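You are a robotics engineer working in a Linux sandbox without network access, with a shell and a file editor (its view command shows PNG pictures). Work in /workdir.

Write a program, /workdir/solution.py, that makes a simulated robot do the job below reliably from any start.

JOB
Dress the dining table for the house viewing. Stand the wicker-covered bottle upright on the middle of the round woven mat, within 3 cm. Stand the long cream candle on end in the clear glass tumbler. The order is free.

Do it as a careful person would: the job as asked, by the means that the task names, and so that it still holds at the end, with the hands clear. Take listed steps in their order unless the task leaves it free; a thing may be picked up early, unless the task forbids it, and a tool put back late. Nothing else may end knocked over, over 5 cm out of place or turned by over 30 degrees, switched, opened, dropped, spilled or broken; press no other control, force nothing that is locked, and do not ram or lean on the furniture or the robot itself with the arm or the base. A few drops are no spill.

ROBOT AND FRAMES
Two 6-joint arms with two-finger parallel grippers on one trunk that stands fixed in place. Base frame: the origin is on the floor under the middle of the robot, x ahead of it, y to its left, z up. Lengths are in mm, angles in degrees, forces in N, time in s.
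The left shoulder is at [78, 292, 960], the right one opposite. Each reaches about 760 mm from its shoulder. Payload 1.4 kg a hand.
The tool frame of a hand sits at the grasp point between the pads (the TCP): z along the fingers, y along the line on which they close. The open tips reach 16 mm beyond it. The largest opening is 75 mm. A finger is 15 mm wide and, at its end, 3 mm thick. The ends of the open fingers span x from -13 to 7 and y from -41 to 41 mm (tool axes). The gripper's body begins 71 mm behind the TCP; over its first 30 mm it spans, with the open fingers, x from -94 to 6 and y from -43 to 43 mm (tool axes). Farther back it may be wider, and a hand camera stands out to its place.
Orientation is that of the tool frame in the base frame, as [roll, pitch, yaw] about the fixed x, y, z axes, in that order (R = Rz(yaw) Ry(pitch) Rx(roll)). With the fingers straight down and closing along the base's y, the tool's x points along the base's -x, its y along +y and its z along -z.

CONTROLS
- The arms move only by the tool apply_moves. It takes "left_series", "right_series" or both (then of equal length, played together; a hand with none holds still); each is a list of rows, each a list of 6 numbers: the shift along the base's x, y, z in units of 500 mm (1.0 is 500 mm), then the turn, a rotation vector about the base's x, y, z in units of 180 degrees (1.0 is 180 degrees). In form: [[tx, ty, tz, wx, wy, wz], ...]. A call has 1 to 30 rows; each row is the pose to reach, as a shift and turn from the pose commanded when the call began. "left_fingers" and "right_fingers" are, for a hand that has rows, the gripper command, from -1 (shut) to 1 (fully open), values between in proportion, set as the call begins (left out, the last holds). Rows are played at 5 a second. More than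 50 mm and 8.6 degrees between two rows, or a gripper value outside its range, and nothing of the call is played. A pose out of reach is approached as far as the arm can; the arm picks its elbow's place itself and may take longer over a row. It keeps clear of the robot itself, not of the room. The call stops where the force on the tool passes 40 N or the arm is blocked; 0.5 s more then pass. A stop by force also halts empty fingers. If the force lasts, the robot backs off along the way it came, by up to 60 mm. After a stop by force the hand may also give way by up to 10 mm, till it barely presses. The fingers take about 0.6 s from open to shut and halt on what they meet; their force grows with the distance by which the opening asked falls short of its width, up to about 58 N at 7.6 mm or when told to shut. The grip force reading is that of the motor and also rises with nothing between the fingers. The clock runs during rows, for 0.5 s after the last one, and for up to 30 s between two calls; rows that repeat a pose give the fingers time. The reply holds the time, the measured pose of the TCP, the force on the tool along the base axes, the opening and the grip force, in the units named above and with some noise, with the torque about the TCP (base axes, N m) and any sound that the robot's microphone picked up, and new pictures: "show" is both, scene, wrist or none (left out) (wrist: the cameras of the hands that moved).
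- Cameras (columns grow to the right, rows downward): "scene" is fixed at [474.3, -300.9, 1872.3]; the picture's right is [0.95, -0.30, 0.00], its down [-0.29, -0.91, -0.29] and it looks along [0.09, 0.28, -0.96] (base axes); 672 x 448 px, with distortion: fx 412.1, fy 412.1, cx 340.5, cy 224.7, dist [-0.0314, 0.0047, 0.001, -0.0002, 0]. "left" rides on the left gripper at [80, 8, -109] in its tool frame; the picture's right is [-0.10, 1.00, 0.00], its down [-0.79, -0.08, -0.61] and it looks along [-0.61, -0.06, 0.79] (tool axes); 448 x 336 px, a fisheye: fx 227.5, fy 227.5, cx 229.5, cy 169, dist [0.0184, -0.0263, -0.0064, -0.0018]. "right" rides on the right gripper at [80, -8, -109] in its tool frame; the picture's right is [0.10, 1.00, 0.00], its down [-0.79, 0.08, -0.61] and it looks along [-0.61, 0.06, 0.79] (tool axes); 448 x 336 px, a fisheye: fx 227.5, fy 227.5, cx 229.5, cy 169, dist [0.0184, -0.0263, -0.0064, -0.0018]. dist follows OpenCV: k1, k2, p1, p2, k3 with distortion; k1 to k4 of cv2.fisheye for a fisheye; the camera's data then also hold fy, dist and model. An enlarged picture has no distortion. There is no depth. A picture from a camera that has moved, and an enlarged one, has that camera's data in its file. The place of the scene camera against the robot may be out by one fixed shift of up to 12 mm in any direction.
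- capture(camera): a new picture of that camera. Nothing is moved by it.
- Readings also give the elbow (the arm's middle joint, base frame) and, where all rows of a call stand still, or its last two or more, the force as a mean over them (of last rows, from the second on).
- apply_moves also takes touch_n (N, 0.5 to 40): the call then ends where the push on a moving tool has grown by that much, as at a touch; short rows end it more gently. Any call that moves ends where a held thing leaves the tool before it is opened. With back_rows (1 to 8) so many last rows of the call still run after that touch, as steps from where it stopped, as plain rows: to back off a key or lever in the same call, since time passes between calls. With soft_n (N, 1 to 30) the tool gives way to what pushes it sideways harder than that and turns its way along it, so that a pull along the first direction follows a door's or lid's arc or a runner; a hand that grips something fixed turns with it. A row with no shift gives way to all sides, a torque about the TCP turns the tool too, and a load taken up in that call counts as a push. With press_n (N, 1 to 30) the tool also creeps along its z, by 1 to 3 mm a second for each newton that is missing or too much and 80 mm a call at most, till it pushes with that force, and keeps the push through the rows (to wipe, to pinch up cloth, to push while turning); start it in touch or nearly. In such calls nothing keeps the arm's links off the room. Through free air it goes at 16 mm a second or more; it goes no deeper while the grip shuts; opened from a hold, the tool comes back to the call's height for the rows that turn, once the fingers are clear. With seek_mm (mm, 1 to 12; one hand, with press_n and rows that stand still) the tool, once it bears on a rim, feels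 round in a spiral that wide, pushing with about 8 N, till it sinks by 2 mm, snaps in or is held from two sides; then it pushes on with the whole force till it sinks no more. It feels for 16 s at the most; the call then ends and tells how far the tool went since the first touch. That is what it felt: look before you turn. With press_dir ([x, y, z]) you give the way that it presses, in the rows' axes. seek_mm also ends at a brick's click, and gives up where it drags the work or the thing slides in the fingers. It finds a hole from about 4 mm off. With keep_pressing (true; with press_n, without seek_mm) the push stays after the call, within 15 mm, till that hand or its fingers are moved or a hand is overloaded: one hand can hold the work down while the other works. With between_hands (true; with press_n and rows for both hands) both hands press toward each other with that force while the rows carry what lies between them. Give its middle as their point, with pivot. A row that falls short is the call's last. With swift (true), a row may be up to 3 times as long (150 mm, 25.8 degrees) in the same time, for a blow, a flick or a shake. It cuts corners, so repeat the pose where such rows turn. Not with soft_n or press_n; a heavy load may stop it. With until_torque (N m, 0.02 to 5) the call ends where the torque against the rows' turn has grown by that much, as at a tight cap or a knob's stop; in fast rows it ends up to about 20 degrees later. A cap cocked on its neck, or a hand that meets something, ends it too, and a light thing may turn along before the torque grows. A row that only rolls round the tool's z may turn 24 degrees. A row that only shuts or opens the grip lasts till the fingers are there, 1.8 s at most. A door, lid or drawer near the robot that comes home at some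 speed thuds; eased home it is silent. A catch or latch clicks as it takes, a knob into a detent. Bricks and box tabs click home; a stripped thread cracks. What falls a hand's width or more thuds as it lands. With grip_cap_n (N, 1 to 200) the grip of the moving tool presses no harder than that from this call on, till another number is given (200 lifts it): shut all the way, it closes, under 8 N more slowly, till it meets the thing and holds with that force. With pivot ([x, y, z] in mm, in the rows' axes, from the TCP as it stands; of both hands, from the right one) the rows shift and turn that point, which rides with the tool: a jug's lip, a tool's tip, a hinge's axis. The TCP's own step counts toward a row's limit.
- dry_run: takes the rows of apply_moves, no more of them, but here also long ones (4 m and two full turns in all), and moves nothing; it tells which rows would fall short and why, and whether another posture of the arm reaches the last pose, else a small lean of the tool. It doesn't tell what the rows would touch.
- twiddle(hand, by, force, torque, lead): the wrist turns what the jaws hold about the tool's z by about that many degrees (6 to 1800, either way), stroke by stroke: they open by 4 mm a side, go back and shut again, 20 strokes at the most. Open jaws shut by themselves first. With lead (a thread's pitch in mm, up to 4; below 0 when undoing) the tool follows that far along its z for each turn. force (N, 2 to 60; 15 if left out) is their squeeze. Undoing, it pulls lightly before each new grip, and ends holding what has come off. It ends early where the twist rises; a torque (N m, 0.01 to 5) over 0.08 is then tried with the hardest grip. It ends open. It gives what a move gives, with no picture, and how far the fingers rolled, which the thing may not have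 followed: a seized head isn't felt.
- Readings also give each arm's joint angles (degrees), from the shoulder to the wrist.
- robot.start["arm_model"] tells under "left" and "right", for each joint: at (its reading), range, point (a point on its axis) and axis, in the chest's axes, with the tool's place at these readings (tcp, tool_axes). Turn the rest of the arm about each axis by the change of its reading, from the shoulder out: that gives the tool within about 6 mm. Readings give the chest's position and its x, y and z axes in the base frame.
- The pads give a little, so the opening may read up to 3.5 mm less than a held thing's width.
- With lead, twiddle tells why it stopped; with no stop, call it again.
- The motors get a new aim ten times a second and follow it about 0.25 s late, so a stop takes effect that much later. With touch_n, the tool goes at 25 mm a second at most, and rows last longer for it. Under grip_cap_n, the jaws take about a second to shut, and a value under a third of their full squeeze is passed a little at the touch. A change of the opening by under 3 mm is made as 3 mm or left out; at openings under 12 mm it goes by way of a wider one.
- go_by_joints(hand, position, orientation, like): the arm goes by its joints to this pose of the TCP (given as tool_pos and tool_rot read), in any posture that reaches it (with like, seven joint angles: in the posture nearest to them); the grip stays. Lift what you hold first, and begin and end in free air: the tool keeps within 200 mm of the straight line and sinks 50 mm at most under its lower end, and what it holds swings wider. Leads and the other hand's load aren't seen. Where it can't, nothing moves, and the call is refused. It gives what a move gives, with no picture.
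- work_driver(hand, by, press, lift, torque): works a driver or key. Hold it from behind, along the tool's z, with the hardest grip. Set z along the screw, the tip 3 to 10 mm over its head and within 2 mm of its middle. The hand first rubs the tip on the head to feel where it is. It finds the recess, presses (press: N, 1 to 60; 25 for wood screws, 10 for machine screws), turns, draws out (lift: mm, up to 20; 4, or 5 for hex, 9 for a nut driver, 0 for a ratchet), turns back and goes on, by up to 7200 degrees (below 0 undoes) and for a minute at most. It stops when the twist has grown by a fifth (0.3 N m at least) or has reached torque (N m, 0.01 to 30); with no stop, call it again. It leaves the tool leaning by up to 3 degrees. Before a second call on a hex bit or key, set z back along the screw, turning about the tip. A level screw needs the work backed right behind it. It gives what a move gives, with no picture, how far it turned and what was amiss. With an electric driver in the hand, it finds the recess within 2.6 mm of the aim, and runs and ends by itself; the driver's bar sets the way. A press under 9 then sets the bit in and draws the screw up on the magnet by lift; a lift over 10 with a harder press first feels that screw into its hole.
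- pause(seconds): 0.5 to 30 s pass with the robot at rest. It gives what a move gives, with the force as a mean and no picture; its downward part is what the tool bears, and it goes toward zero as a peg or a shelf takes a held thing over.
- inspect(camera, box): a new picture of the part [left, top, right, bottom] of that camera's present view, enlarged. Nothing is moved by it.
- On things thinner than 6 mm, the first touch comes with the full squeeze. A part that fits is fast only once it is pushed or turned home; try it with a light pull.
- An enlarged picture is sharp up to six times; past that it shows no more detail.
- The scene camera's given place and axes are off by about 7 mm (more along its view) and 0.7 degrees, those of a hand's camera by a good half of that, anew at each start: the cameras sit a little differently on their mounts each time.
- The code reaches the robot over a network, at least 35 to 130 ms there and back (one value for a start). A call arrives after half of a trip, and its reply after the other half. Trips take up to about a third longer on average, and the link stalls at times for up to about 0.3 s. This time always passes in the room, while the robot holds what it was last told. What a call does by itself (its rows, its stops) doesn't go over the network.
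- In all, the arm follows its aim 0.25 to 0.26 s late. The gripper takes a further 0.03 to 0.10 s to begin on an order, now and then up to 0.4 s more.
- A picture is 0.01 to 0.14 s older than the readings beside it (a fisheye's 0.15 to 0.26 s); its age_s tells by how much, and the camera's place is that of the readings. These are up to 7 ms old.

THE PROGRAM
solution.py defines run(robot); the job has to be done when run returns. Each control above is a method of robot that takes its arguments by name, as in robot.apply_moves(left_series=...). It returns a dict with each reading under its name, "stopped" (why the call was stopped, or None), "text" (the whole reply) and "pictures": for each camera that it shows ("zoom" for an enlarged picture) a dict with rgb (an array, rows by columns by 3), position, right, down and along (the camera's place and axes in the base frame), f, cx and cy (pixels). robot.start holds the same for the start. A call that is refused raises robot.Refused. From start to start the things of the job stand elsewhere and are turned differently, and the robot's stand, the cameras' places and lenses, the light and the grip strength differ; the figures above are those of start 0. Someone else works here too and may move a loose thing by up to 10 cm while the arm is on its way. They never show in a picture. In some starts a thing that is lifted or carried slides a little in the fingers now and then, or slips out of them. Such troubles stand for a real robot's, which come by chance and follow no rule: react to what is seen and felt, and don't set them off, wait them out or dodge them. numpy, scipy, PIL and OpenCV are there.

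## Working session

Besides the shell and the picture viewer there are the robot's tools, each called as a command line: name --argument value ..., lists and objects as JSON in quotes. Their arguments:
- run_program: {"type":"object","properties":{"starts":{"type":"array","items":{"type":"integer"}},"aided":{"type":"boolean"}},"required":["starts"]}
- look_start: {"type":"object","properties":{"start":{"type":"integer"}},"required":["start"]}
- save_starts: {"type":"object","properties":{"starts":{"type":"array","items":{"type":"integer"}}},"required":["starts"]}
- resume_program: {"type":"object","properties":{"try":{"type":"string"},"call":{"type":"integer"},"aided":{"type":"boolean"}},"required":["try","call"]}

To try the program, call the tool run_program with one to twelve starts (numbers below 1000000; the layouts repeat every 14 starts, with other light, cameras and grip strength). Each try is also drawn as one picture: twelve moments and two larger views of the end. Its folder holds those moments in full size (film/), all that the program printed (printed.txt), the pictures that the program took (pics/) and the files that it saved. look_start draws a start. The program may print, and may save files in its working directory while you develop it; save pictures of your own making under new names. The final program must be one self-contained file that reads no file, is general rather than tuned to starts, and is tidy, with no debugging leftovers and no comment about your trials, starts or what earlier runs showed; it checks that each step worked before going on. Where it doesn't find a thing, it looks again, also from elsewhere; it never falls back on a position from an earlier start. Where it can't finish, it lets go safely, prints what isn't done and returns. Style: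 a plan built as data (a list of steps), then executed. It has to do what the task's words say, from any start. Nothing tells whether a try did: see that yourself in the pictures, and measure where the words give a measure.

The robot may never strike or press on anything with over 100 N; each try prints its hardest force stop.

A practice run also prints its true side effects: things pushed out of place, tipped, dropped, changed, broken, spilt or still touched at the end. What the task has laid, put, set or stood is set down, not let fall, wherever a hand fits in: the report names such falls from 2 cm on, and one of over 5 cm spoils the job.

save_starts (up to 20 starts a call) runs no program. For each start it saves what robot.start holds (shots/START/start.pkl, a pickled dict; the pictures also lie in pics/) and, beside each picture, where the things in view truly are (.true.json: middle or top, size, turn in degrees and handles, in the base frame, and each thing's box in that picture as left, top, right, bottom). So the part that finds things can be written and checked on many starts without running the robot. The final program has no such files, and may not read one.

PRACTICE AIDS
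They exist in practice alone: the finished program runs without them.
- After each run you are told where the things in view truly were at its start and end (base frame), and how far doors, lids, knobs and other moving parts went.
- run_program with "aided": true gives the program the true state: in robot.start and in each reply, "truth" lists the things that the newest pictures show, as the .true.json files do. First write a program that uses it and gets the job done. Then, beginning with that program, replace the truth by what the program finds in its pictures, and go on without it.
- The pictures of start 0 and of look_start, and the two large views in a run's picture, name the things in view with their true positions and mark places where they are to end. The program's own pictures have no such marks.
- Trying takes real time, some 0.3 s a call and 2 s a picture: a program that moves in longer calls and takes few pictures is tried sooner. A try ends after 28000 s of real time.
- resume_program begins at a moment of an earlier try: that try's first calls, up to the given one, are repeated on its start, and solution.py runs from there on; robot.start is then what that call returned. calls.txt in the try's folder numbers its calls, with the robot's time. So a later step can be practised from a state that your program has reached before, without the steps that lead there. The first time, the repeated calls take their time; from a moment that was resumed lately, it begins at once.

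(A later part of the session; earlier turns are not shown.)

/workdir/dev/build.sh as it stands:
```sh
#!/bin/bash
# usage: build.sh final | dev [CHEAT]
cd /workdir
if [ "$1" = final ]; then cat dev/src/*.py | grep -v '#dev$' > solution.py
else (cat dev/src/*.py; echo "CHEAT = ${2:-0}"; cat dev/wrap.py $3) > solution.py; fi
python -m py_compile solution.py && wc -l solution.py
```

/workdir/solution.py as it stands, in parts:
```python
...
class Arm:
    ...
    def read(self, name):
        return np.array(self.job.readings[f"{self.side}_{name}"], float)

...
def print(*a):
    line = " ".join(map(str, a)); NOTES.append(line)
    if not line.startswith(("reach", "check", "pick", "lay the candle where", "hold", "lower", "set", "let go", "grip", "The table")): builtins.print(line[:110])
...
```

run_program --starts '[280,281,282,283,284,285,286,287,288,289,290,291]' --aided true

```text
start 280: the program ran to its end; ended at 168 s after 140 calls; force stops 0; side effects: none; picture: runs/043_start280/film.png
truly, at the start (base frame, mm): wicker demijohn middle [649.0, -340.0, 883.0], turned -90.0 degrees; round seagrass mat middle [607.0, -44.0, 759.0], turned -90.0 degrees; dinner candle middle [643.0, 356.0, 761.0], turned 73.0 degrees; tumbler middle [515.0, 302.0, 796.0], turned 102.0 degrees; green stopper middle [650.0, -340.0, 1014.0], turned -90.0 degrees; woven place mat middle [631.0, -11.0, 753.0], its own corners [[483.0, -226.0, 753.0], [788.0, -226.0, 753.0], [769.0, 205.0, 753.0], [463.0, 187.0, 753.0]], 97% lying open
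truly, at the end (base frame, mm): wicker demijohn middle [649.0, -340.0, 883.0], turned -90.0 degrees; round seagrass mat middle [607.0, -44.0, 759.0], turned -90.0 degrees; dinner candle middle [519.0, 309.0, 882.0], turned 171.0 degrees; tumbler middle [515.0, 302.0, 796.0], turned 102.0 degrees; green stopper middle [650.0, -340.0, 1014.0], turned -90.0 degrees

start 281: the program ran to its end; ended at 156 s after 133 calls; force stops 0; side effects: none; picture: runs/043_start281/film.png
truly, at the start (base frame, mm): wicker demijohn middle [412.0, -342.0, 883.0], turned -93.0 degrees; round seagrass mat middle [541.0, 8.0, 759.0], turned -91.0 degrees; dinner candle middle [567.0, 296.0, 761.0], turned -11.0 degrees; tumbler middle [516.0, 511.0, 796.0], turned -173.0 degrees; green stopper middle [413.0, -342.0, 1014.0], turned -93.0 degrees; woven place mat middle [549.0, 26.0, 752.0], its own corners [[409.0, -202.0, 753.0], [690.0, -183.0, 753.0], [691.0, 246.0, 753.0], [382.0, 218.0, 753.0]], 93% lying open
truly, at the end (base frame, mm): wicker demijohn middle [412.0, -342.0, 883.0], turned -93.0 degrees; round seagrass mat middle [541.0, 8.0, 759.0], turned -91.0 degrees; dinner candle middle [520.0, 509.0, 882.0], turned 178.0 degrees; tumbler middle [516.0, 511.0, 796.0], turned -173.0 degrees; green stopper middle [413.0, -342.0, 1014.0], turned -93.0 degrees

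start 282: the program ran to its end; ended at 196 s after 151 calls; force stops 0; side effects: none; picture: runs/043_start282/film.png
truly, at the start (base frame, mm): wicker demijohn middle [499.0, -290.0, 883.0], turned -90.0 degrees; round seagrass mat middle [443.0, 8.0, 759.0], turned 175.0 degrees; dinner candle middle [529.0, 364.0, 761.0], turned 12.0 degrees; tumbler middle [383.0, 483.0, 796.0], turned -120.0 degrees; green stopper middle [500.0, -290.0, 1014.0], turned -90.0 degrees; woven place mat middle [495.0, 35.0, 752.0], its own corners [[350.0, -176.0, 753.0], [649.0, -179.0, 753.0], [633.0, 249.0, 753.0], [328.0, 220.0, 753.0]], 94% lying open
truly, at the end (base frame, mm): wicker demijohn middle [499.0, -290.0, 883.0], turned -90.0 degrees; round seagrass mat middle [443.0, 8.0, 759.0], turned 175.0 degrees; dinner candle middle [386.0, 485.0, 882.0], turned 153.0 degrees; tumbler middle [383.0, 483.0, 796.0], turned -120.0 degrees; green stopper middle [500.0, -290.0, 1014.0], turned -90.0 degrees
trouble: the tumbler may have been moved

start 283: the program ran to its end; ended at 159 s after 133 calls; force stops 0; side effects: none; picture: runs/043_start283/film.png
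truly, at the start (base frame, mm): wicker demijohn middle [451.0, -340.0, 883.0], turned 44.0 degrees; round seagrass mat middle [541.0, 8.0, 759.0], turned -91.0 degrees; dinner candle middle [565.0, 324.0, 761.0], turned 14.0 degrees; tumbler middle [496.0, 496.0, 796.0], turned 169.0 degrees; green stopper middle [450.0, -339.0, 1014.0], turned 44.0 degrees; padded stool middle [115.0, -575.0, 331.0], turned -98.0 degrees; woven place mat middle [549.0, 26.0, 752.0], its own corners [[409.0, -202.0, 753.0], [690.0, -183.0, 753.0], [691.0, 246.0, 753.0], [382.0, 218.0, 753.0]], 93% lying open
truly, at the end (base frame, mm): wicker demijohn middle [451.0, -340.0, 883.0], turned 44.0 degrees; round seagrass mat middle [541.0, 8.0, 759.0], turned -91.0 degrees; dinner candle middle [499.0, 498.0, 882.0], turned 179.0 degrees; tumbler middle [496.0, 496.0, 796.0], turned 169.0 degrees; green stopper middle [450.0, -339.0, 1014.0], turned 44.0 degrees

start 284: the program ran to its end; ended at 172 s after 142 calls; force stops 0; side effects: none; picture: runs/043_start284/film.png
truly, at the start (base frame, mm): wicker demijohn middle [434.0, -386.0, 883.0], turned 46.0 degrees; round seagrass mat middle [541.0, -42.0, 759.0], turned -91.0 degrees; dinner candle middle [489.0, 251.0, 761.0], turned 12.0 degrees; tumbler middle [488.0, 373.0, 796.0], turned -148.0 degrees; green stopper middle [433.0, -385.0, 1014.0], turned 46.0 degrees; padded stool middle [115.0, -625.0, 331.0], turned -98.0 degrees; woven place mat middle [549.0, -24.0, 752.0], its own corners [[409.0, -252.0, 753.0], [690.0, -233.0, 753.0], [691.0, 196.0, 753.0], [382.0, 168.0, 753.0]], 93% lying open
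truly, at the end (base frame, mm): wicker demijohn middle [434.0, -386.0, 883.0], turned 46.0 degrees; round seagrass mat middle [541.0, -42.0, 759.0], turned -91.0 degrees; dinner candle middle [491.0, 378.0, 882.0], turned 159.0 degrees; tumbler middle [488.0, 373.0, 796.0], turned -148.0 degrees; green stopper middle [433.0, -385.0, 1014.0], turned 46.0 degrees
trouble: the tumbler may have been moved

start 285: the program ran to its end; ended at 171 s after 135 calls; force stops 0; side effects: none; picture: runs/043_start285/film.png
truly, at the start (base frame, mm): wicker demijohn middle [549.0, -340.0, 883.0], turned -90.0 degrees; round seagrass mat middle [541.0, -42.0, 759.0], turned -91.0 degrees; dinner candle middle [554.0, 273.0, 761.0], turned 10.0 degrees; tumbler middle [500.0, 385.0, 796.0], turned -145.0 degrees; green stopper middle [550.0, -340.0, 1014.0], turned -90.0 degrees; woven place mat middle [548.0, -25.0, 752.0], its own corners [[409.0, -253.0, 753.0], [686.0, -234.0, 753.0], [690.0, 196.0, 753.0], [382.0, 169.0, 753.0]], 94% lying open
truly, at the end (base frame, mm): wicker demijohn middle [549.0, -340.0, 883.0], turned -90.0 degrees; round seagrass mat middle [541.0, -42.0, 759.0], turned -91.0 degrees; dinner candle middle [504.0, 386.0, 882.0], turned 164.0 degrees; tumbler middle [500.0, 385.0, 796.0], turned -145.0 degrees; green stopper middle [550.0, -340.0, 1014.0], turned -90.0 degrees

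start 286: the program ran to its end; ended at 91 s after 80 calls; force stops 0; side effects: none; picture: runs/043_start286/film.png
truly, at the start (base frame, mm): wicker demijohn middle [499.0, -340.0, 883.0], turned -90.0 degrees; round seagrass mat middle [491.0, -42.0, 759.0], turned -91.0 degrees; dinner candle middle [342.0, 303.0, 761.0], turned -131.0 degrees; tumbler middle [496.0, 371.0, 796.0], turned 25.0 degrees; green stopper middle [500.0, -340.0, 1014.0], turned -90.0 degrees; woven place mat middle [498.0, -25.0, 752.0], its own corners [[359.0, -253.0, 753.0], [636.0, -234.0, 753.0], [640.0, 196.0, 753.0], [332.0, 169.0, 753.0]], 94% lying open
truly, at the end (base frame, mm): wicker demijohn middle [499.0, -340.0, 883.0], turned -90.0 degrees; round seagrass mat middle [491.0, -42.0, 759.0], turned -91.0 degrees; dinner candle middle [501.0, 378.0, 882.0], turned 126.0 degrees; tumbler middle [496.0, 371.0, 796.0], turned 25.0 degrees; green stopper middle [500.0, -340.0, 1014.0], turned -90.0 degrees

start 287: the program ran to its end; ended at 156 s after 134 calls; force stops 0; side effects: none; picture: runs/043_start287/film.png
truly, at the start (base frame, mm): wicker demijohn middle [524.0, -376.0, 883.0], turned 83.0 degrees; round seagrass mat middle [576.0, 8.0, 759.0], turned 1.0 degrees; dinner candle middle [484.0, 276.0, 761.0], turned 179.0 degrees; tumbler middle [589.0, 454.0, 796.0], turned 59.0 degrees; green stopper middle [523.0, -376.0, 1014.0], turned 83.0 degrees; padded stool middle [165.0, -625.0, 331.0], turned -98.0 degrees
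truly, at the end (base frame, mm): wicker demijohn middle [524.0, -376.0, 883.0], turned 83.0 degrees; round seagrass mat middle [576.0, 8.0, 759.0], turned 1.0 degrees; dinner candle middle [595.0, 453.0, 882.0], turned -132.0 degrees; tumbler middle [589.0, 454.0, 796.0], turned 59.0 degrees; green stopper middle [523.0, -376.0, 1014.0], turned 83.0 degrees

start 288: the program ran to its end; ended at 89 s after 76 calls; force stops 0; side effects: none; picture: runs/043_start288/film.png
truly, at the start (base frame, mm): wicker demijohn middle [499.0, -290.0, 883.0], turned -90.0 degrees; round seagrass mat middle [491.0, 8.0, 759.0], turned -91.0 degrees; dinner candle middle [422.0, 403.0, 761.0], turned 177.0 degrees; tumbler middle [479.0, 510.0, 796.0], turned -86.0 degrees; green stopper middle [500.0, -290.0, 1014.0], turned -90.0 degrees; woven place mat middle [498.0, 25.0, 752.0], its own corners [[359.0, -203.0, 753.0], [636.0, -184.0, 753.0], [640.0, 246.0, 753.0], [332.0, 219.0, 753.0]], 94% lying open
truly, at the end (base frame, mm): wicker demijohn middle [499.0, -290.0, 883.0], turned -90.0 degrees; round seagrass mat middle [491.0, 8.0, 759.0], turned -91.0 degrees; dinner candle middle [482.0, 512.0, 882.0], turned -85.0 degrees; tumbler middle [479.0, 510.0, 796.0], turned -86.0 degrees; green stopper middle [500.0, -290.0, 1014.0], turned -90.0 degrees

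start 289: the program ran to its end; ended at 104 s after 93 calls; force stops 0; side effects: none; picture: runs/043_start289/film.png
truly, at the start (base frame, mm): wicker demijohn middle [447.0, -392.0, 883.0], turned 152.0 degrees; round seagrass mat middle [541.0, -42.0, 759.0], turned -91.0 degrees; dinner candle middle [493.0, 290.0, 761.0], turned -176.0 degrees; tumbler middle [535.0, 403.0, 796.0], turned -79.0 degrees; green stopper middle [446.0, -393.0, 1014.0], turned 152.0 degrees; padded stool middle [115.0, -625.0, 331.0], turned -98.0 degrees; woven place mat middle [548.0, -24.0, 752.0], its own corners [[408.0, -252.0, 753.0], [689.0, -232.0, 753.0], [689.0, 198.0, 753.0], [382.0, 169.0, 753.0]], 94% lying open
truly, at the end (base frame, mm): wicker demijohn middle [447.0, -392.0, 883.0], turned 152.0 degrees; round seagrass mat middle [541.0, -42.0, 759.0], turned -91.0 degrees; dinner candle middle [539.0, 406.0, 882.0], turned 132.0 degrees; tumbler middle [535.0, 403.0, 796.0], turned -79.0 degrees; green stopper middle [446.0, -393.0, 1014.0], turned 152.0 degrees

start 290: the program ran to its end; ended at 185 s after 154 calls; force stops 0; side effects: none; picture: runs/043_start290/film.png
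truly, at the start (base frame, mm): wicker demijohn middle [488.0, -390.0, 883.0], turned -163.0 degrees; round seagrass mat middle [503.0, -47.0, 759.0], turned 88.0 degrees; dinner candle middle [575.0, 237.0, 761.0], turned 6.0 degrees; tumbler middle [460.0, 372.0, 796.0], turned -10.0 degrees; green stopper middle [488.0, -391.0, 1014.0], turned -163.0 degrees; padded stool middle [165.0, -625.0, 331.0], turned -98.0 degrees
truly, at the end (base frame, mm): wicker demijohn middle [488.0, -390.0, 883.0], turned -163.0 degrees; round seagrass mat middle [503.0, -47.0, 759.0], turned 88.0 degrees; dinner candle middle [468.0, 370.0, 882.0], turned 159.0 degrees; tumbler middle [460.0, 372.0, 796.0], turned -10.0 degrees; green stopper middle [488.0, -391.0, 1014.0], turned -163.0 degrees
trouble: the tumbler may have been moved

start 291: the program ran to its end; ended at 183 s after 146 calls; force stops 0; side effects: none; picture: runs/043_start291/film.png
truly, at the start (base frame, mm): wicker demijohn middle [599.0, -340.0, 883.0], turned -90.0 degrees; round seagrass mat middle [591.0, -42.0, 759.0], turned -91.0 degrees; dinner candle middle [474.0, 343.0, 761.0], turned -1.0 degrees; tumbler middle [504.0, 460.0, 796.0], turned -6.0 degrees; green stopper middle [600.0, -340.0, 1014.0], turned -90.0 degrees; padded stool middle [165.0, -625.0, 331.0], turned -98.0 degrees
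truly, at the end (base frame, mm): wicker demijohn middle [599.0, -340.0, 883.0], turned -90.0 degrees; round seagrass mat middle [591.0, -43.0, 759.0], turned -91.0 degrees; dinner candle middle [506.0, 454.0, 882.0], turned -140.0 degrees; tumbler middle [504.0, 460.0, 796.0], turned -6.0 degrees; green stopper middle [600.0, -340.0, 1014.0], turned -90.0 degrees
trouble: the tumbler may have been moved
```

```bash
cd /workdir && for s in 280 281 282 283 284 285 287 290 291; do echo == $s; grep -E "relay|touch|TRUE candle|roll|trouble" runs/043_start$s/notes.txt | head -9 | cut -c1-120; done
```

```text
== 280
   #3 t7       TRUE candle [643.0, 356.0, 761.0] 73.00 0 [750.0, 772.0]
   #7 t7 relay (165.00 1.00 -36.00) [445.  216.9 760. ] -90.00
   #11 t19 roll 15.00 offset [-0.6  0.5  0. ]
   #37 t47 touch [653.2 399.2 777.7] 169.30
   #40 t51       TRUE candle [637.0, 355.0, 846.0] 72.00 1 [833.0, 858.0]
   #55 t70 touch [442.3 170.7 773.7] -8.00
   #60 t80       TRUE candle [438.0, 220.0, 761.0] -88.00 18 [747.0, 775.0]
   #68 t89 roll 0.00 offset [-3.2  4.3  0. ]
   #84 t106 touch [442.4 194.7 767.1] 137.03
== 281
   #3 t6       TRUE candle [567.0, 296.0, 761.0] -11.00 0 [750.0, 772.0]
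   #7 t6 relay (55.00 1.00 -12.00) [400. 323. 760.] 90.00
   #11 t18 roll 0.00 offset [-17.9   1.9   0. ]
   #28 t35 touch [502.6 306.8 766.5] 56.20
   #31 t39       TRUE candle [559.0, 291.0, 848.0] -12.00 4 [833.0, 864.0]
   #47 t56 touch [384.9 261.  766.3] 0.00
   #52 t66       TRUE candle [387.0, 329.0, 761.0] 91.00 0 [750.0, 773.0]
   #60 t76 roll 0.00 offset [-15.3  -4.5   0. ]
   #76 t92 touch [385.3 340.1 768.2] 136.26
== 282
   #3 t6       TRUE candle [529.0, 364.0, 761.0] 12.00 0 [750.0, 772.0]
   #7 t6 relay (30.00 1.00 0.00) [534.2 382.9 760. ] 105.00
   #11 t20 roll 0.00 offset [-24.1 -25.5   0. ]
   #28 t38 touch [435.7 345.4 766.1] 31.91
   #31 t42       TRUE candle [522.0, 363.0, 850.0] 11.00 2 [834.0, 865.0]
   #49 t61 touch [536.6 273.3 763.9] 0.00
   #54 t72       TRUE candle [512.0, 366.0, 761.0] 106.00 0 [750.0, 772.0]
trouble: the tumbler may have been moved
   #75 t102 roll 0.00 offset [-17.3 -12.3   0. ]
== 283
   #3 t7       TRUE candle [565.0, 324.0, 761.0] 14.00 0 [750.0, 772.0]
   #7 t7 relay (55.00 1.00 0.00) [355.  323.1 760. ] 90.00
   #11 t21 roll 0.00 offset [12.1 -7.9  0. ]
   #30 t40 touch [500.1 308.2 765.9] 55.33
   #33 t45       TRUE candle [558.0, 324.0, 847.0] 14.00 2 [832.0, 863.0]
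   #49 t61 touch [367.3 249.6 765.1] 0.00
   #54 t71       TRUE candle [370.0, 316.0, 761.0] 87.00 0 [750.0, 772.0]
   #62 t80 roll 0.00 offset [ 19.6 -17.3   0. ]
   #77 t97 touch [373.6 365.3 766.6] 165.05
== 284
   #3 t7       TRUE candle [489.0, 251.0, 761.0] 12.00 0 [750.0, 772.0]
   #7 t7 relay (55.00 1.00 0.00) [385. 257. 760.] -90.00
trouble: the tumbler may have been moved
   #20 t28 relay (55.00 1.00 0.00) [385. 257. 760.] -90.00
   #24 t39 roll 0.00 offset [-5.2 -1.5  0. ]
   #39 t54 touch [432.  236.5 765.6] 56.78
   #42 t59       TRUE candle [482.0, 252.0, 851.0] 12.00 2 [836.0, 867.0]
   #57 t74 touch [382.9 320.4 768.5] 0.00
   #62 t85       TRUE candle [382.0, 264.0, 763.0] -90.00 2 [748.0, 778.0]
== 285
   #3 t7       TRUE candle [554.0, 273.0, 761.0] 10.00 0 [750.0, 772.0]
   #7 t7 relay (55.00 1.00 -12.00) [385. 257. 760.] -90.00
   #11 t20 roll 0.00 offset [-15.7   9.5   0. ]
   #28 t39 touch [490.1 263.4 767.5] 57.27
   #31 t43       TRUE candle [546.0, 278.0, 849.0] 10.00 5 [833.0, 866.0]
   #47 t61 touch [371.5 331.2 767. ] 0.00
   #52 t72       TRUE candle [372.0, 263.0, 761.0] -91.00 0 [750.0, 772.0]
   #60 t83 roll 0.00 offset [-2.  20.8  0. ]
   #77 t102 touch [374.1 252.9 769.5] 135.70
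== 287
   #3 t7       TRUE candle [484.0, 276.0, 761.0] 179.00 0 [750.0, 772.0]
   #7 t7 relay (190.00 -1.00 0.00) [459.2 317.  760. ] -105.00
   #11 t18 roll 0.00 offset [-9.  -5.8  0. ]
   #25 t33 touch [406.3 271.8 764.6] 189.09
   #28 t37       TRUE candle [475.0, 275.0, 852.0] -179.00 2 [836.0, 867.0]
   #45 t53 touch [433.1 241.2 765.5] 0.00
   #50 t64       TRUE candle [452.0, 316.0, 761.0] -106.00 0 [750.0, 772.0]
   #58 t73 roll 0.00 offset [6.3 5.5 0. ]
   #73 t89 touch [452.6 303.7 767.2] 135.48
== 290
   #3 t8       TRUE candle [575.0, 237.0, 761.0] 6.00 0 [750.0, 772.0]
   #7 t8 relay (165.00 1.00 -36.00) [580.  316.9 760. ] -90.00
   #11 t20 roll 0.00 offset [-16.4   0.9   0. ]
   #28 t37 touch [618.1 244.3 768.1] 165.45
   #31 t42       TRUE candle [567.0, 239.0, 847.0] 7.00 2 [831.0, 862.0]
   #46 t58 touch [562.5 273.  769.3] -8.00
   #51 t69       TRUE candle [565.0, 315.0, 761.0] -91.00 0 [750.0, 772.0]
trouble: the tumbler may have been moved
   #72 t98 roll -8.00 offset [-0.9  1.3  0. ]
== 291
   #3 t7       TRUE candle [474.0, 343.0, 761.0] -1.00 0 [750.0, 772.0]
   #7 t7 relay (165.00 1.00 -12.00) [491.5 262.6 760. ] 60.00
   #11 t21 roll 0.00 offset [-16.3  -6.   -0. ]
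   #28 t40 touch [510.7 345.5 764.7] 164.87
   #31 t45       TRUE candle [467.0, 344.0, 853.0] 0.00 2 [838.0, 868.0]
trouble: the tumbler may have been moved
   #36 t51       TRUE candle [204.0, 299.0, 1082.0] 2.00 34 [1005.0, 1159.0]
   #38 t51 relay (165.00 1.00 -12.00) [491.5 262.6 760. ] 60.00
   #53 t74 touch [501.9 296.7 764.8] 0.00
```

```bash
cd /workdir && dev/build.sh final && grep -n "note(\|#dev\|open(\|pickle\|truth" solution.py; awk 'length>120' solution.py; python -m pyflakes solution.py 2>&1 | head; python - <<'EOF'
import ast,re,collections
src=open('/workdir/solution.py').read()
t=ast.parse(src)
names=collections.Counter(re.findall(r"[A-Za-z_][A-Za-z_0-9]*",src))
for n in ast.walk(t):
    if isinstance(n,(ast.FunctionDef,ast.ClassDef)) and names[n.name]<2: print("unused",n.name)
    if isinstance(n,ast.Name) and isinstance(n.ctx,ast.Store) and names[n.id]<2: print("unused var",n.id)
for f in ast.walk(t):
    if isinstance(f,ast.FunctionDef):
        loads={n.id for n in ast.walk(f) if isinstance(n,ast.Name) and isinstance(n.ctx,ast.Load)}
        for n in ast.walk(f):
            if isinstance(n,ast.Name) and isinstance(n.ctx,ast.Store) and n.id not in loads and n.id!="_": print(f.name,"stores",n.id)
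        for a in f.args.args:
            if a.arg not in loads and a.arg!="self": print(f.name,"arg",a.arg)
EOF
cp solution.py dev/final_v2.py
```

```text
1501 solution.py
python3.13: No module named pyflakes
unused run
grip_bottle arg job
release_bottle arg job
```

run_program --starts '[1020,1021,1022,1023,1024,1025,1026,1027,1028,1029,1030,1031]'

```text
start 1020: the program ran to its end; ended at 195 s after 163 calls; force stops 0; side effects: none; picture: runs/044_start1020/film.png
truly, at the start (base frame, mm): wicker demijohn middle [418.0, -350.0, 883.0], turned 98.0 degrees; round seagrass mat middle [491.0, -42.0, 759.0], turned -91.0 degrees; dinner candle middle [448.0, 293.0, 761.0], turned -3.0 degrees; tumbler middle [375.0, 449.0, 796.0], turned -81.0 degrees; green stopper middle [417.0, -350.0, 1014.0], turned 98.0 degrees; woven place mat middle [498.0, -25.0, 752.0], its own corners [[359.0, -253.0, 753.0], [636.0, -234.0, 753.0], [640.0, 196.0, 753.0], [332.0, 169.0, 753.0]], 94% lying open
truly, at the end (base frame, mm): wicker demijohn middle [483.0, -44.0, 895.0], turned 115.0 degrees; round seagrass mat middle [492.0, -41.0, 759.0], turned -91.0 degrees; dinner candle middle [388.0, 444.0, 882.0], turned 115.0 degrees; tumbler middle [375.0, 449.0, 796.0], turned -81.0 degrees; green stopper middle [482.0, -44.0, 1027.0], turned 115.0 degrees
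pick the candle up
check the tumbler's place
lay the candle where it can be taken for standing
pick the candle up
hold the candle upright over the tumbler
lower the candle into the tumbler
set the candle plumb
let go of the candle
reach for the bottle
grip the bottle's neck
set the bottle on the mat
let go of the bottle
The table is dressed.

start 1021: the program ran to its end; ended at 136 s after 104 calls; force stops 0; side effects: none; picture: runs/044_start1021/film.png
truly, at the start (base frame, mm): wicker demijohn middle [452.0, -325.0, 883.0], turned -63.0 degrees; round seagrass mat middle [460.0, 70.0, 759.0], turned 179.0 degrees; dinner candle middle [386.0, 319.0, 761.0], turned -25.0 degrees; tumbler middle [505.0, 493.0, 796.0], turned -79.0 degrees; green stopper middle [453.0, -325.0, 1014.0], turned -63.0 degrees; woven place mat middle [547.0, 26.0, 752.0], its own corners [[402.0, -203.0, 753.0], [701.0, -183.0, 753.0], [694.0, 242.0, 753.0], [376.0, 228.0, 753.0]], 100% lying open
truly, at the end (base frame, mm): wicker demijohn middle [449.0, 69.0, 895.0], turned -43.0 degrees; round seagrass mat middle [462.0, 71.0, 759.0], turned 179.0 degrees; dinner candle middle [508.0, 507.0, 882.0], turned 176.0 degrees; tumbler middle [505.0, 493.0, 796.0], turned -79.0 degrees; green stopper middle [450.0, 70.0, 1026.0], turned -43.0 degrees
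pick the candle up
hold the candle upright over the tumbler
lower the candle into the tumbler
set the candle plumb
let go of the candle
reach for the bottle
grip the bottle's neck
set the bottle on the mat
let go of the bottle
The table is dressed.

start 1022: the program ran to its end; ended at 231 s after 183 calls; force stops 0; side effects: none; picture: runs/044_start1022/film.png
truly, at the start (base frame, mm): wicker demijohn middle [649.0, -340.0, 883.0], turned -90.0 degrees; round seagrass mat middle [607.0, -44.0, 759.0], turned -90.0 degrees; dinner candle middle [643.0, 356.0, 761.0], turned 73.0 degrees; tumbler middle [515.0, 302.0, 796.0], turned 102.0 degrees; green stopper middle [650.0, -340.0, 1014.0], turned -90.0 degrees; woven place mat middle [631.0, -11.0, 753.0], its own corners [[483.0, -226.0, 753.0], [788.0, -226.0, 753.0], [769.0, 205.0, 753.0], [463.0, 187.0, 753.0]], 97% lying open
truly, at the end (base frame, mm): wicker demijohn middle [600.0, -36.0, 895.0], turned -66.0 degrees; round seagrass mat middle [607.0, -43.0, 759.0], turned -90.0 degrees; dinner candle middle [526.0, 375.0, 882.0], turned -161.0 degrees; tumbler middle [524.0, 373.0, 796.0], turned 98.0 degrees
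pick the candle up
trouble: the tumbler may have been moved
pick the candle up
check the tumbler's place
lay the candle where it can be taken for standing
pick the candle up
hold the candle upright over the tumbler
lower the candle into the tumbler
set the candle plumb
let go of the candle
reach for the bottle
grip the bottle's neck
set the bottle on the mat
let go of the bottle
The table is dressed.

start 1023: the program ran to its end; ended at 198 s after 157 calls; force stops 0; side effects: none; picture: runs/044_start1023/film.png
truly, at the start (base frame, mm): wicker demijohn middle [412.0, -342.0, 883.0], turned -93.0 degrees; round seagrass mat middle [541.0, 8.0, 759.0], turned -91.0 degrees; dinner candle middle [567.0, 296.0, 761.0], turned -11.0 degrees; tumbler middle [516.0, 511.0, 796.0], turned -173.0 degrees; green stopper middle [413.0, -342.0, 1014.0], turned -93.0 degrees; woven place mat middle [549.0, 26.0, 752.0], its own corners [[409.0, -202.0, 753.0], [690.0, -183.0, 753.0], [691.0, 246.0, 753.0], [382.0, 218.0, 753.0]], 93% lying open
truly, at the end (base frame, mm): wicker demijohn middle [533.0, -4.0, 895.0], turned -69.0 degrees; round seagrass mat middle [542.0, 10.0, 759.0], turned -91.0 degrees; dinner candle middle [525.0, 509.0, 882.0], turned 178.0 degrees; tumbler middle [516.0, 511.0, 796.0], turned -173.0 degrees; green stopper middle [534.0, -4.0, 1027.0], turned -69.0 degrees
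pick the candle up
check the tumbler's place
lay the candle where it can be taken for standing
pick the candle up
hold the candle upright over the tumbler
lower the candle into the tumbler
set the candle plumb
let go of the candle
reach for the bottle
grip the bottle's neck
set the bottle on the mat
let go of the bottle
The table is dressed.

start 1024: the program ran to its end; ended at 230 s after 171 calls; force stops 0; side effects: none; picture: runs/044_start1024/film.png
truly, at the start (base frame, mm): wicker demijohn middle [499.0, -290.0, 883.0], turned -90.0 degrees; round seagrass mat middle [443.0, 8.0, 759.0], turned 175.0 degrees; dinner candle middle [529.0, 364.0, 761.0], turned 12.0 degrees; tumbler middle [383.0, 483.0, 796.0], turned -120.0 degrees; green stopper middle [500.0, -290.0, 1014.0], turned -90.0 degrees; woven place mat middle [495.0, 35.0, 752.0], its own corners [[350.0, -176.0, 753.0], [649.0, -179.0, 753.0], [633.0, 249.0, 753.0], [328.0, 220.0, 753.0]], 94% lying open
truly, at the end (base frame, mm): wicker demijohn middle [449.0, 14.0, 895.0], turned -53.0 degrees; round seagrass mat middle [444.0, 11.0, 759.0], turned 175.0 degrees; dinner candle middle [387.0, 486.0, 882.0], turned 131.0 degrees; tumbler middle [383.0, 483.0, 796.0], turned -120.0 degrees; green stopper middle [450.0, 15.0, 1026.0], turned -53.0 degrees
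pick the candle up
check the tumbler's place
lay the candle where it can be taken for standing
pick the candle up
trouble: the tumbler may have been moved
pick the candle up
hold the candle upright over the tumbler
lower the candle into the tumbler
set the candle plumb
let go of the candle
reach for the bottle
grip the bottle's neck
set the bottle on the mat
let go of the bottle
The table is dressed.

start 1025: the program ran to its end; ended at 198 s after 150 calls; force stops 0; side effects: none; picture: runs/044_start1025/film.png
truly, at the start (base frame, mm): wicker demijohn middle [451.0, -340.0, 883.0], turned 44.0 degrees; round seagrass mat middle [541.0, 8.0, 759.0], turned -91.0 degrees; dinner candle middle [565.0, 324.0, 761.0], turned 14.0 degrees; tumbler middle [496.0, 496.0, 796.0], turned 169.0 degrees; green stopper middle [450.0, -339.0, 1014.0], turned 44.0 degrees; padded stool middle [115.0, -575.0, 331.0], turned -98.0 degrees; woven place mat middle [549.0, 26.0, 752.0], its own corners [[409.0, -202.0, 753.0], [690.0, -183.0, 753.0], [691.0, 246.0, 753.0], [382.0, 218.0, 753.0]], 93% lying open
truly, at the end (base frame, mm): wicker demijohn middle [538.0, 15.0, 895.0], turned 95.0 degrees; round seagrass mat middle [544.0, 9.0, 759.0], turned -91.0 degrees; dinner candle middle [497.0, 500.0, 882.0], turned 174.0 degrees; tumbler middle [496.0, 496.0, 796.0], turned 169.0 degrees; green stopper middle [537.0, 15.0, 1027.0], turned 95.0 degrees
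pick the candle up
check the tumbler's place
lay the candle where it can be taken for standing
pick the candle up
hold the candle upright over the tumbler
lower the candle into the tumbler
set the candle plumb
let go of the candle
reach for the bottle
grip the bottle's neck
set the bottle on the mat
let go of the bottle
The table is dressed.

start 1026: the program ran to its end; ended at 194 s after 157 calls; force stops 0; side effects: none; picture: runs/044_start1026/film.png
truly, at the start (base frame, mm): wicker demijohn middle [434.0, -386.0, 883.0], turned 46.0 degrees; round seagrass mat middle [541.0, -42.0, 759.0], turned -91.0 degrees; dinner candle middle [489.0, 251.0, 761.0], turned 12.0 degrees; tumbler middle [488.0, 373.0, 796.0], turned -148.0 degrees; green stopper middle [433.0, -385.0, 1014.0], turned 46.0 degrees; woven place mat middle [549.0, -24.0, 752.0], its own corners [[409.0, -252.0, 753.0], [690.0, -233.0, 753.0], [691.0, 196.0, 753.0], [382.0, 168.0, 753.0]], 93% lying open
truly, at the end (base frame, mm): wicker demijohn middle [539.0, -46.0, 895.0], turned 103.0 degrees; round seagrass mat middle [543.0, -40.0, 759.0], turned -91.0 degrees; dinner candle middle [491.0, 378.0, 882.0], turned 162.0 degrees; tumbler middle [488.0, 373.0, 796.0], turned -148.0 degrees; green stopper middle [538.0, -46.0, 1027.0], turned 103.0 degrees
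pick the candle up
check the tumbler's place
lay the candle where it can be taken for standing
pick the candle up
hold the candle upright over the tumbler
lower the candle into the tumbler
set the candle plumb
let go of the candle
reach for the bottle
grip the bottle's neck
set the bottle on the mat
let go of the bottle
The table is dressed.

start 1027: the program ran to its end; ended at 195 s after 158 calls; force stops 0; side effects: none; picture: runs/044_start1027/film.png
truly, at the start (base frame, mm): wicker demijohn middle [549.0, -340.0, 883.0], turned -90.0 degrees; round seagrass mat middle [541.0, -42.0, 759.0], turned -91.0 degrees; dinner candle middle [554.0, 273.0, 761.0], turned 10.0 degrees; tumbler middle [500.0, 385.0, 796.0], turned -145.0 degrees; green stopper middle [550.0, -340.0, 1014.0], turned -90.0 degrees; woven place mat middle [548.0, -25.0, 752.0], its own corners [[409.0, -253.0, 753.0], [686.0, -234.0, 753.0], [690.0, 196.0, 753.0], [382.0, 169.0, 753.0]], 94% lying open
truly, at the end (base frame, mm): wicker demijohn middle [544.0, -42.0, 895.0], turned -70.0 degrees; round seagrass mat middle [539.0, -44.0, 759.0], turned -90.0 degrees; dinner candle middle [501.0, 386.0, 882.0], turned 128.0 degrees; tumbler middle [500.0, 385.0, 796.0], turned -145.0 degrees; green stopper middle [545.0, -42.0, 1027.0], turned -70.0 degrees
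pick the candle up
check the tumbler's place
trouble: the tumbler may have been moved
lay the candle where it can be taken for standing
pick the candle up
hold the candle upright over the tumbler
lower the candle into the tumbler
set the candle plumb
let go of the candle
reach for the bottle
grip the bottle's neck
set the bottle on the mat
let go of the bottle
The table is dressed.

start 1028: the program ran to its end; ended at 133 s after 105 calls; force stops 0; side effects: none; picture: runs/044_start1028/film.png
truly, at the start (base frame, mm): wicker demijohn middle [499.0, -340.0, 883.0], turned -90.0 degrees; round seagrass mat middle [491.0, -42.0, 759.0], turned -91.0 degrees; dinner candle middle [342.0, 303.0, 761.0], turned -131.0 degrees; tumbler middle [496.0, 371.0, 796.0], turned 25.0 degrees; green stopper middle [500.0, -340.0, 1014.0], turned -90.0 degrees; woven place mat middle [498.0, -25.0, 752.0], its own corners [[359.0, -253.0, 753.0], [636.0, -234.0, 753.0], [640.0, 196.0, 753.0], [332.0, 169.0, 753.0]], 94% lying open
truly, at the end (base frame, mm): wicker demijohn middle [489.0, -47.0, 895.0], turned -65.0 degrees; round seagrass mat middle [491.0, -43.0, 759.0], turned -91.0 degrees; dinner candle middle [503.0, 372.0, 882.0], turned 126.0 degrees; tumbler middle [496.0, 371.0, 796.0], turned 25.0 degrees; green stopper middle [490.0, -46.0, 1027.0], turned -65.0 degrees
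pick the candle up
hold the candle upright over the tumbler
lower the candle into the tumbler
set the candle plumb
let go of the candle
reach for the bottle
grip the bottle's neck
set the bottle on the mat
let go of the bottle
The table is dressed.

start 1029: the program ran to its end; ended at 206 s after 162 calls; force stops 0; side effects: none; picture: runs/044_start1029/film.png
truly, at the start (base frame, mm): wicker demijohn middle [524.0, -376.0, 883.0], turned 83.0 degrees; round seagrass mat middle [576.0, 8.0, 759.0], turned 1.0 degrees; dinner candle middle [484.0, 276.0, 761.0], turned 179.0 degrees; tumbler middle [589.0, 454.0, 796.0], turned 59.0 degrees; green stopper middle [523.0, -376.0, 1014.0], turned 83.0 degrees; padded stool middle [165.0, -625.0, 331.0], turned -98.0 degrees
truly, at the end (base frame, mm): wicker demijohn middle [579.0, 19.0, 895.0], turned 130.0 degrees; round seagrass mat middle [575.0, 8.0, 759.0], turned 0.0 degrees; dinner candle middle [595.0, 455.0, 882.0], turned -167.0 degrees; tumbler middle [589.0, 454.0, 796.0], turned 59.0 degrees; green stopper middle [578.0, 18.0, 1028.0], turned 125.0 degrees
pick the candle up
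check the tumbler's place
lay the candle where it can be taken for standing
pick the candle up
hold the candle upright over the tumbler
lower the candle into the tumbler
set the candle plumb
let go of the candle
reach for the bottle
grip the bottle's neck
set the bottle on the mat
let go of the bottle
The table is dressed.

start 1030: the program ran to its end; ended at 314 s after 277 calls; force stops 0; side effects: round mat tipped; demijohn tipped; demijohn/cap tipped; round mat on the floor; demijohn/cap was pushed out of place; round mat was pushed out of place; picture: runs/044_start1030/film.png
truly, at the start (base frame, mm): wicker demijohn middle [499.0, -290.0, 883.0], turned -90.0 degrees; round seagrass mat middle [491.0, 8.0, 759.0], turned -91.0 degrees; dinner candle middle [422.0, 403.0, 761.0], turned 177.0 degrees; tumbler middle [479.0, 510.0, 796.0], turned -86.0 degrees; green stopper middle [500.0, -290.0, 1014.0], turned -90.0 degrees; woven place mat middle [498.0, 25.0, 752.0], its own corners [[359.0, -203.0, 753.0], [636.0, -184.0, 753.0], [640.0, 246.0, 753.0], [332.0, 219.0, 753.0]], 94% lying open
truly, at the end (base frame, mm): round seagrass mat middle [254.0, 642.0, 3.0], turned 103.0 degrees; dinner candle middle [491.0, 525.0, 882.0], turned 141.0 degrees; tumbler middle [491.0, 520.0, 796.0], turned -89.0 degrees; woven place mat middle [451.0, 170.0, 757.0], its own corners [[241.0, 160.0, 753.0], [452.0, 363.0, 753.0], [652.0, 240.0, 753.0], [338.0, 222.0, 753.0]], 57% lying open
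pick the candle up
hold the candle upright over the tumbler
lower the candle into the tumbler
set the candle plumb
let go of the candle
reach for the bottle
grip the bottle's neck
set the bottle on the mat
trouble: stopped in row 13 (right hand): the held thing left the tool; the commanded pose is now the measured one
reach for the bottle
grip the bottle's neck
set the bottle on the mat
let go of the bottle
reach for the bottle
grip the bottle's neck
set the bottle on the mat
let go of the bottle
reach for the bottle
trouble: the hand camera does not see the bottle's neck
trouble: the bottle is not to be seen
trouble: the bottle is not to be seen
trouble: the bottle is not to be seen
Not done: the bottle stands on the middle of the mat

start 1031: the program ran to its end; ended at 201 s after 147 calls; force stops 0; side effects: none; picture: runs/044_start1031/film.png
truly, at the start (base frame, mm): wicker demijohn middle [447.0, -392.0, 883.0], turned 152.0 degrees; round seagrass mat middle [541.0, -42.0, 759.0], turned -91.0 degrees; dinner candle middle [493.0, 290.0, 761.0], turned -176.0 degrees; tumbler middle [535.0, 403.0, 796.0], turned -79.0 degrees; green stopper middle [446.0, -393.0, 1014.0], turned 152.0 degrees; padded stool middle [115.0, -625.0, 331.0], turned -98.0 degrees; woven place mat middle [548.0, -24.0, 752.0], its own corners [[408.0, -252.0, 753.0], [689.0, -232.0, 753.0], [689.0, 198.0, 753.0], [382.0, 169.0, 753.0]], 94% lying open
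truly, at the end (base frame, mm): wicker demijohn middle [560.0, -8.0, 895.0], turned -137.0 degrees; round seagrass mat middle [557.0, -15.0, 759.0], turned -90.0 degrees; dinner candle middle [536.0, 405.0, 882.0], turned 136.0 degrees; tumbler middle [535.0, 403.0, 796.0], turned -79.0 degrees; green stopper middle [560.0, -8.0, 1028.0], turned -70.0 degrees
pick the candle up
hold the candle upright over the tumbler
lower the candle into the tumbler
set the candle plumb
let go of the candle
reach for the bottle
grip the bottle's neck
set the bottle on the mat
trouble: stopped in row 17 (right hand): the held thing left the tool; the commanded pose is now the measured one
reach for the bottle
grip the bottle's neck
set the bottle on the mat
let go of the bottle
reach for the bottle
grip the bottle's neck
set the bottle on the mat
let go of the bottle
The table is dressed.
```

View /workdir/runs/044_start1030/film.png

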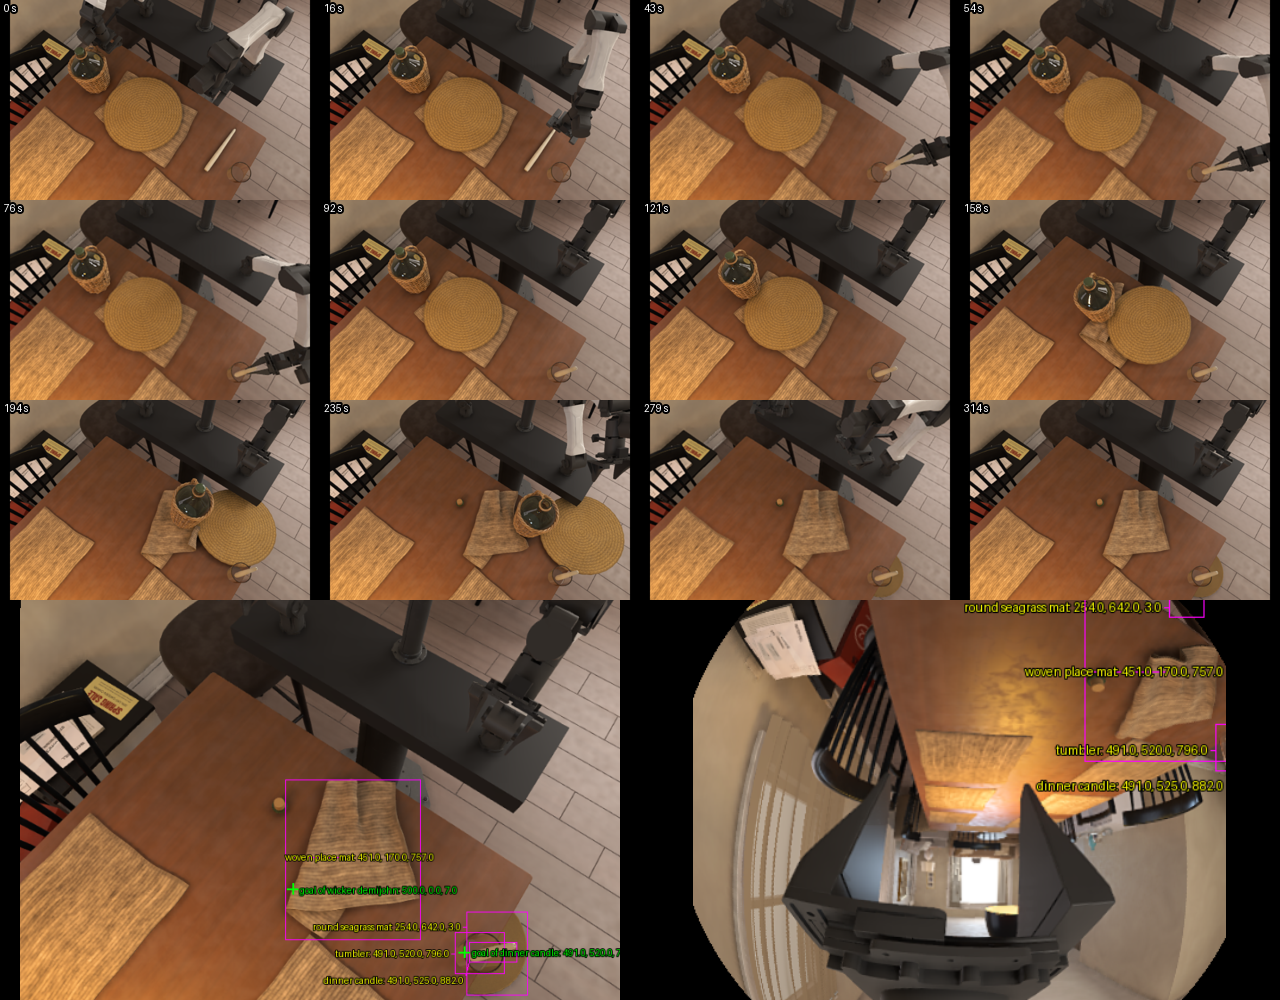

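```bash
cd /workdir && ls runs/044_start1030 runs/044_start1030/film runs/044_start1030/pics | head -150; sed -n 70,280p runs/044_start1030/calls.txt | cut -c1-200 | head -90
```

```text
runs/044_start1030:
calls.txt
film
film.png
pics
printed.txt
solution.py

runs/044_start1030/film:
00_0s.png
01_16s.png
02_43s.png
03_54s.png
04_76s.png
05_92s.png
06_121s.png
07_158s.png
08_194s.png
09_235s.png
10_279s.png
11_314s.png

runs/044_start1030/pics:
000_left.json
000_left.png
000_right.json
000_right.png
000_scene.json
000_scene.png
004_scene.json
004_scene.png
005_zoom.json
005_zoom.png
006_zoom.json
006_zoom.png
007_zoom.json
007_zoom.png
008_zoom.json
008_zoom.png
011_left.json
011_left.png
012_scene.json
012_scene.png
013_zoom.json
013_zoom.png
015_left.json
015_left.png
017_left.json
017_left.png
038_scene.json
038_scene.png
039_zoom.json
039_zoom.png
043_scene.json
043_scene.png
044_zoom.json
044_zoom.png
081_scene.json
081_scene.png
082_zoom.json
082_zoom.png
089_scene.json
089_scene.png
090_zoom.json
090_zoom.png
091_zoom.json
091_zoom.png
092_zoom.json
092_zoom.png
094_right.json
094_right.png
096_zoom.json
096_zoom.png
098_right.json
098_right.png
099_zoom.json
099_zoom.png
102_right.json
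102_right.png
103_zoom.json
103_zoom.png
105_right.json
105_right.png
106_zoom.json
106_zoom.png
117_scene.json
117_scene.png
118_zoom.json
118_zoom.png
119_zoom.json
119_zoom.png
120_zoom.json
120_zoom.png
122_right.json
122_right.png
123_zoom.json
123_zoom.png
126_right.json
126_right.png
127_zoom.json
127_zoom.png
131_right.json
131_right.png
132_zoom.json
132_zoom.png
136_right.json
136_right.png
137_zoom.json
137_zoom.png
146_scene.json
146_scene.png
147_zoom.json
147_zoom.png
148_zoom.json
148_zoom.png
149_zoom.json
149_zoom.png
151_right.json
151_right.png
152_zoom.json
152_zoom.png
155_right.json
155_right.png
156_zoom.json
156_zoom.png
158_right.json
158_right.png
159_zoom.json
159_zoom.png
162_right.json
162_right.png
163_zoom.json
163_zoom.png
172_scene.json
172_scene.png
173_zoom.json
173_zoom.png
174_zoom.json
174_zoom.png
175_zoom.json
175_zoom.png
177_left.json
177_left.png
178_zoom.json
178_zoom.png
181_left.json
181_left.png
182_zoom.json
182_zoom.png
186_left.json
70 76.3 s inspect
71 81.2 s apply_moves
72 83.0 s apply_moves
73 84.9 s apply_moves
74 91.9 s apply_moves
75 92.0 s capture
76 92.2 s inspect
77 92.5 s inspect
78 92.7 s inspect
79 96.7 s apply_moves
80 97.0 s capture
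81 97.7 s inspect
82 100.7 s apply_moves
83 100.7 s capture
84 101.0 s inspect
85 103.2 s apply_moves
86 103.2 s capture
87 103.5 s inspect
88 104.6 s apply_moves
89 104.7 s capture
90 104.9 s inspect
91 106.7 s apply_moves
92 107.7 s apply_moves
93 109.8 s apply_moves
94 113.4 s apply_moves
95 114.6 s apply_moves
96 116.6 s apply_moves
97 118.3 s apply_moves
98 121.4 s apply_moves
99 121.5 s capture
100 121.7 s inspect
101 122.2 s inspect
102 122.3 s inspect
103 126.4 s apply_moves
104 126.5 s capture
105 127.1 s inspect
106 130.6 s apply_moves
107 130.6 s capture
108 131.0 s inspect
109 133.3 s apply_moves
110 134.5 s apply_moves
111 135.5 s apply_moves
112 135.5 s capture
113 135.8 s inspect
114 137.1 s apply_moves
115 138.1 s apply_moves
116 138.1 s capture
117 138.5 s inspect
118 140.3 s apply_moves
119 141.3 s apply_moves
120 143.5 s apply_moves
121 150.1 s apply_moves
122 152.0 s apply_moves
123 154.2 s apply_moves
124 157.7 s apply_moves
125 157.8 s capture
126 158.0 s inspect
127 158.6 s inspect
128 158.8 s inspect
129 164.1 s apply_moves
130 164.1 s capture
131 165.0 s inspect
132 169.0 s apply_moves
133 169.0 s capture
134 169.3 s inspect
135 171.4 s apply_moves
136 171.4 s capture
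137 171.8 s inspect
138 173.1 s apply_moves
139 174.0 s apply_moves
140 174.2 s capture
141 174.5 s inspect
142 176.5 s apply_moves
143 178.7 s apply_moves
144 185.2 s apply_moves
145 187.0 s apply_moves
146 189.2 s apply_moves
147 193.5 s apply_moves
148 193.5 s capture
149 193.8 s inspect
150 194.4 s inspect
151 194.5 s inspect
152 200.3 s apply_moves
153 200.4 s capture
154 201.1 s inspect
155 204.2 s apply_moves
156 204.2 s capture
157 204.5 s inspect
158 206.5 s apply_moves
159 207.5 s apply_moves
```

```bash
cd /workdir && dev/build.sh dev 0 && cat dev/montage.py | head -30; python - <<'EOF'
import cv2, numpy as np
d='/workdir/runs/044_start1030/pics/'
names=['089_scene','117_scene','146_scene','172_scene','105_right','122_right','136_right','162_right']
ims=[cv2.resize(cv2.imread(d+n+'.png'),(600,420)) for n in names]
cv2.imwrite('/workdir/dev/m1.png',np.vstack([np.hstack(ims[i:i+2]) for i in range(0,8,2)]))
EOF
```

```text
1592 solution.py
import sys, cv2, numpy as np
def montage(ims, cols):
    h=max(i.shape[0] for i in ims); w=max(i.shape[1] for i in ims)
    rows=(len(ims)+cols-1)//cols
    M=np.zeros((rows*h,cols*w,3),np.uint8)
    for k,i in enumerate(ims):
        r,c=divmod(k,cols); M[r*h:r*h+i.shape[0],c*w:c*w+i.shape[1]]=i
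    return M
if __name__=='__main__':
    out=sys.argv[1]; cols=int(sys.argv[2])
    ims=[]
    for f in sys.argv[3:]:
        i=cv2.imread(f); cv2.putText(i,f[-34:],(4,14),0,0.45,(0,255,255),1); ims.append(i)
    cv2.imwrite(out,montage(ims,cols))
```

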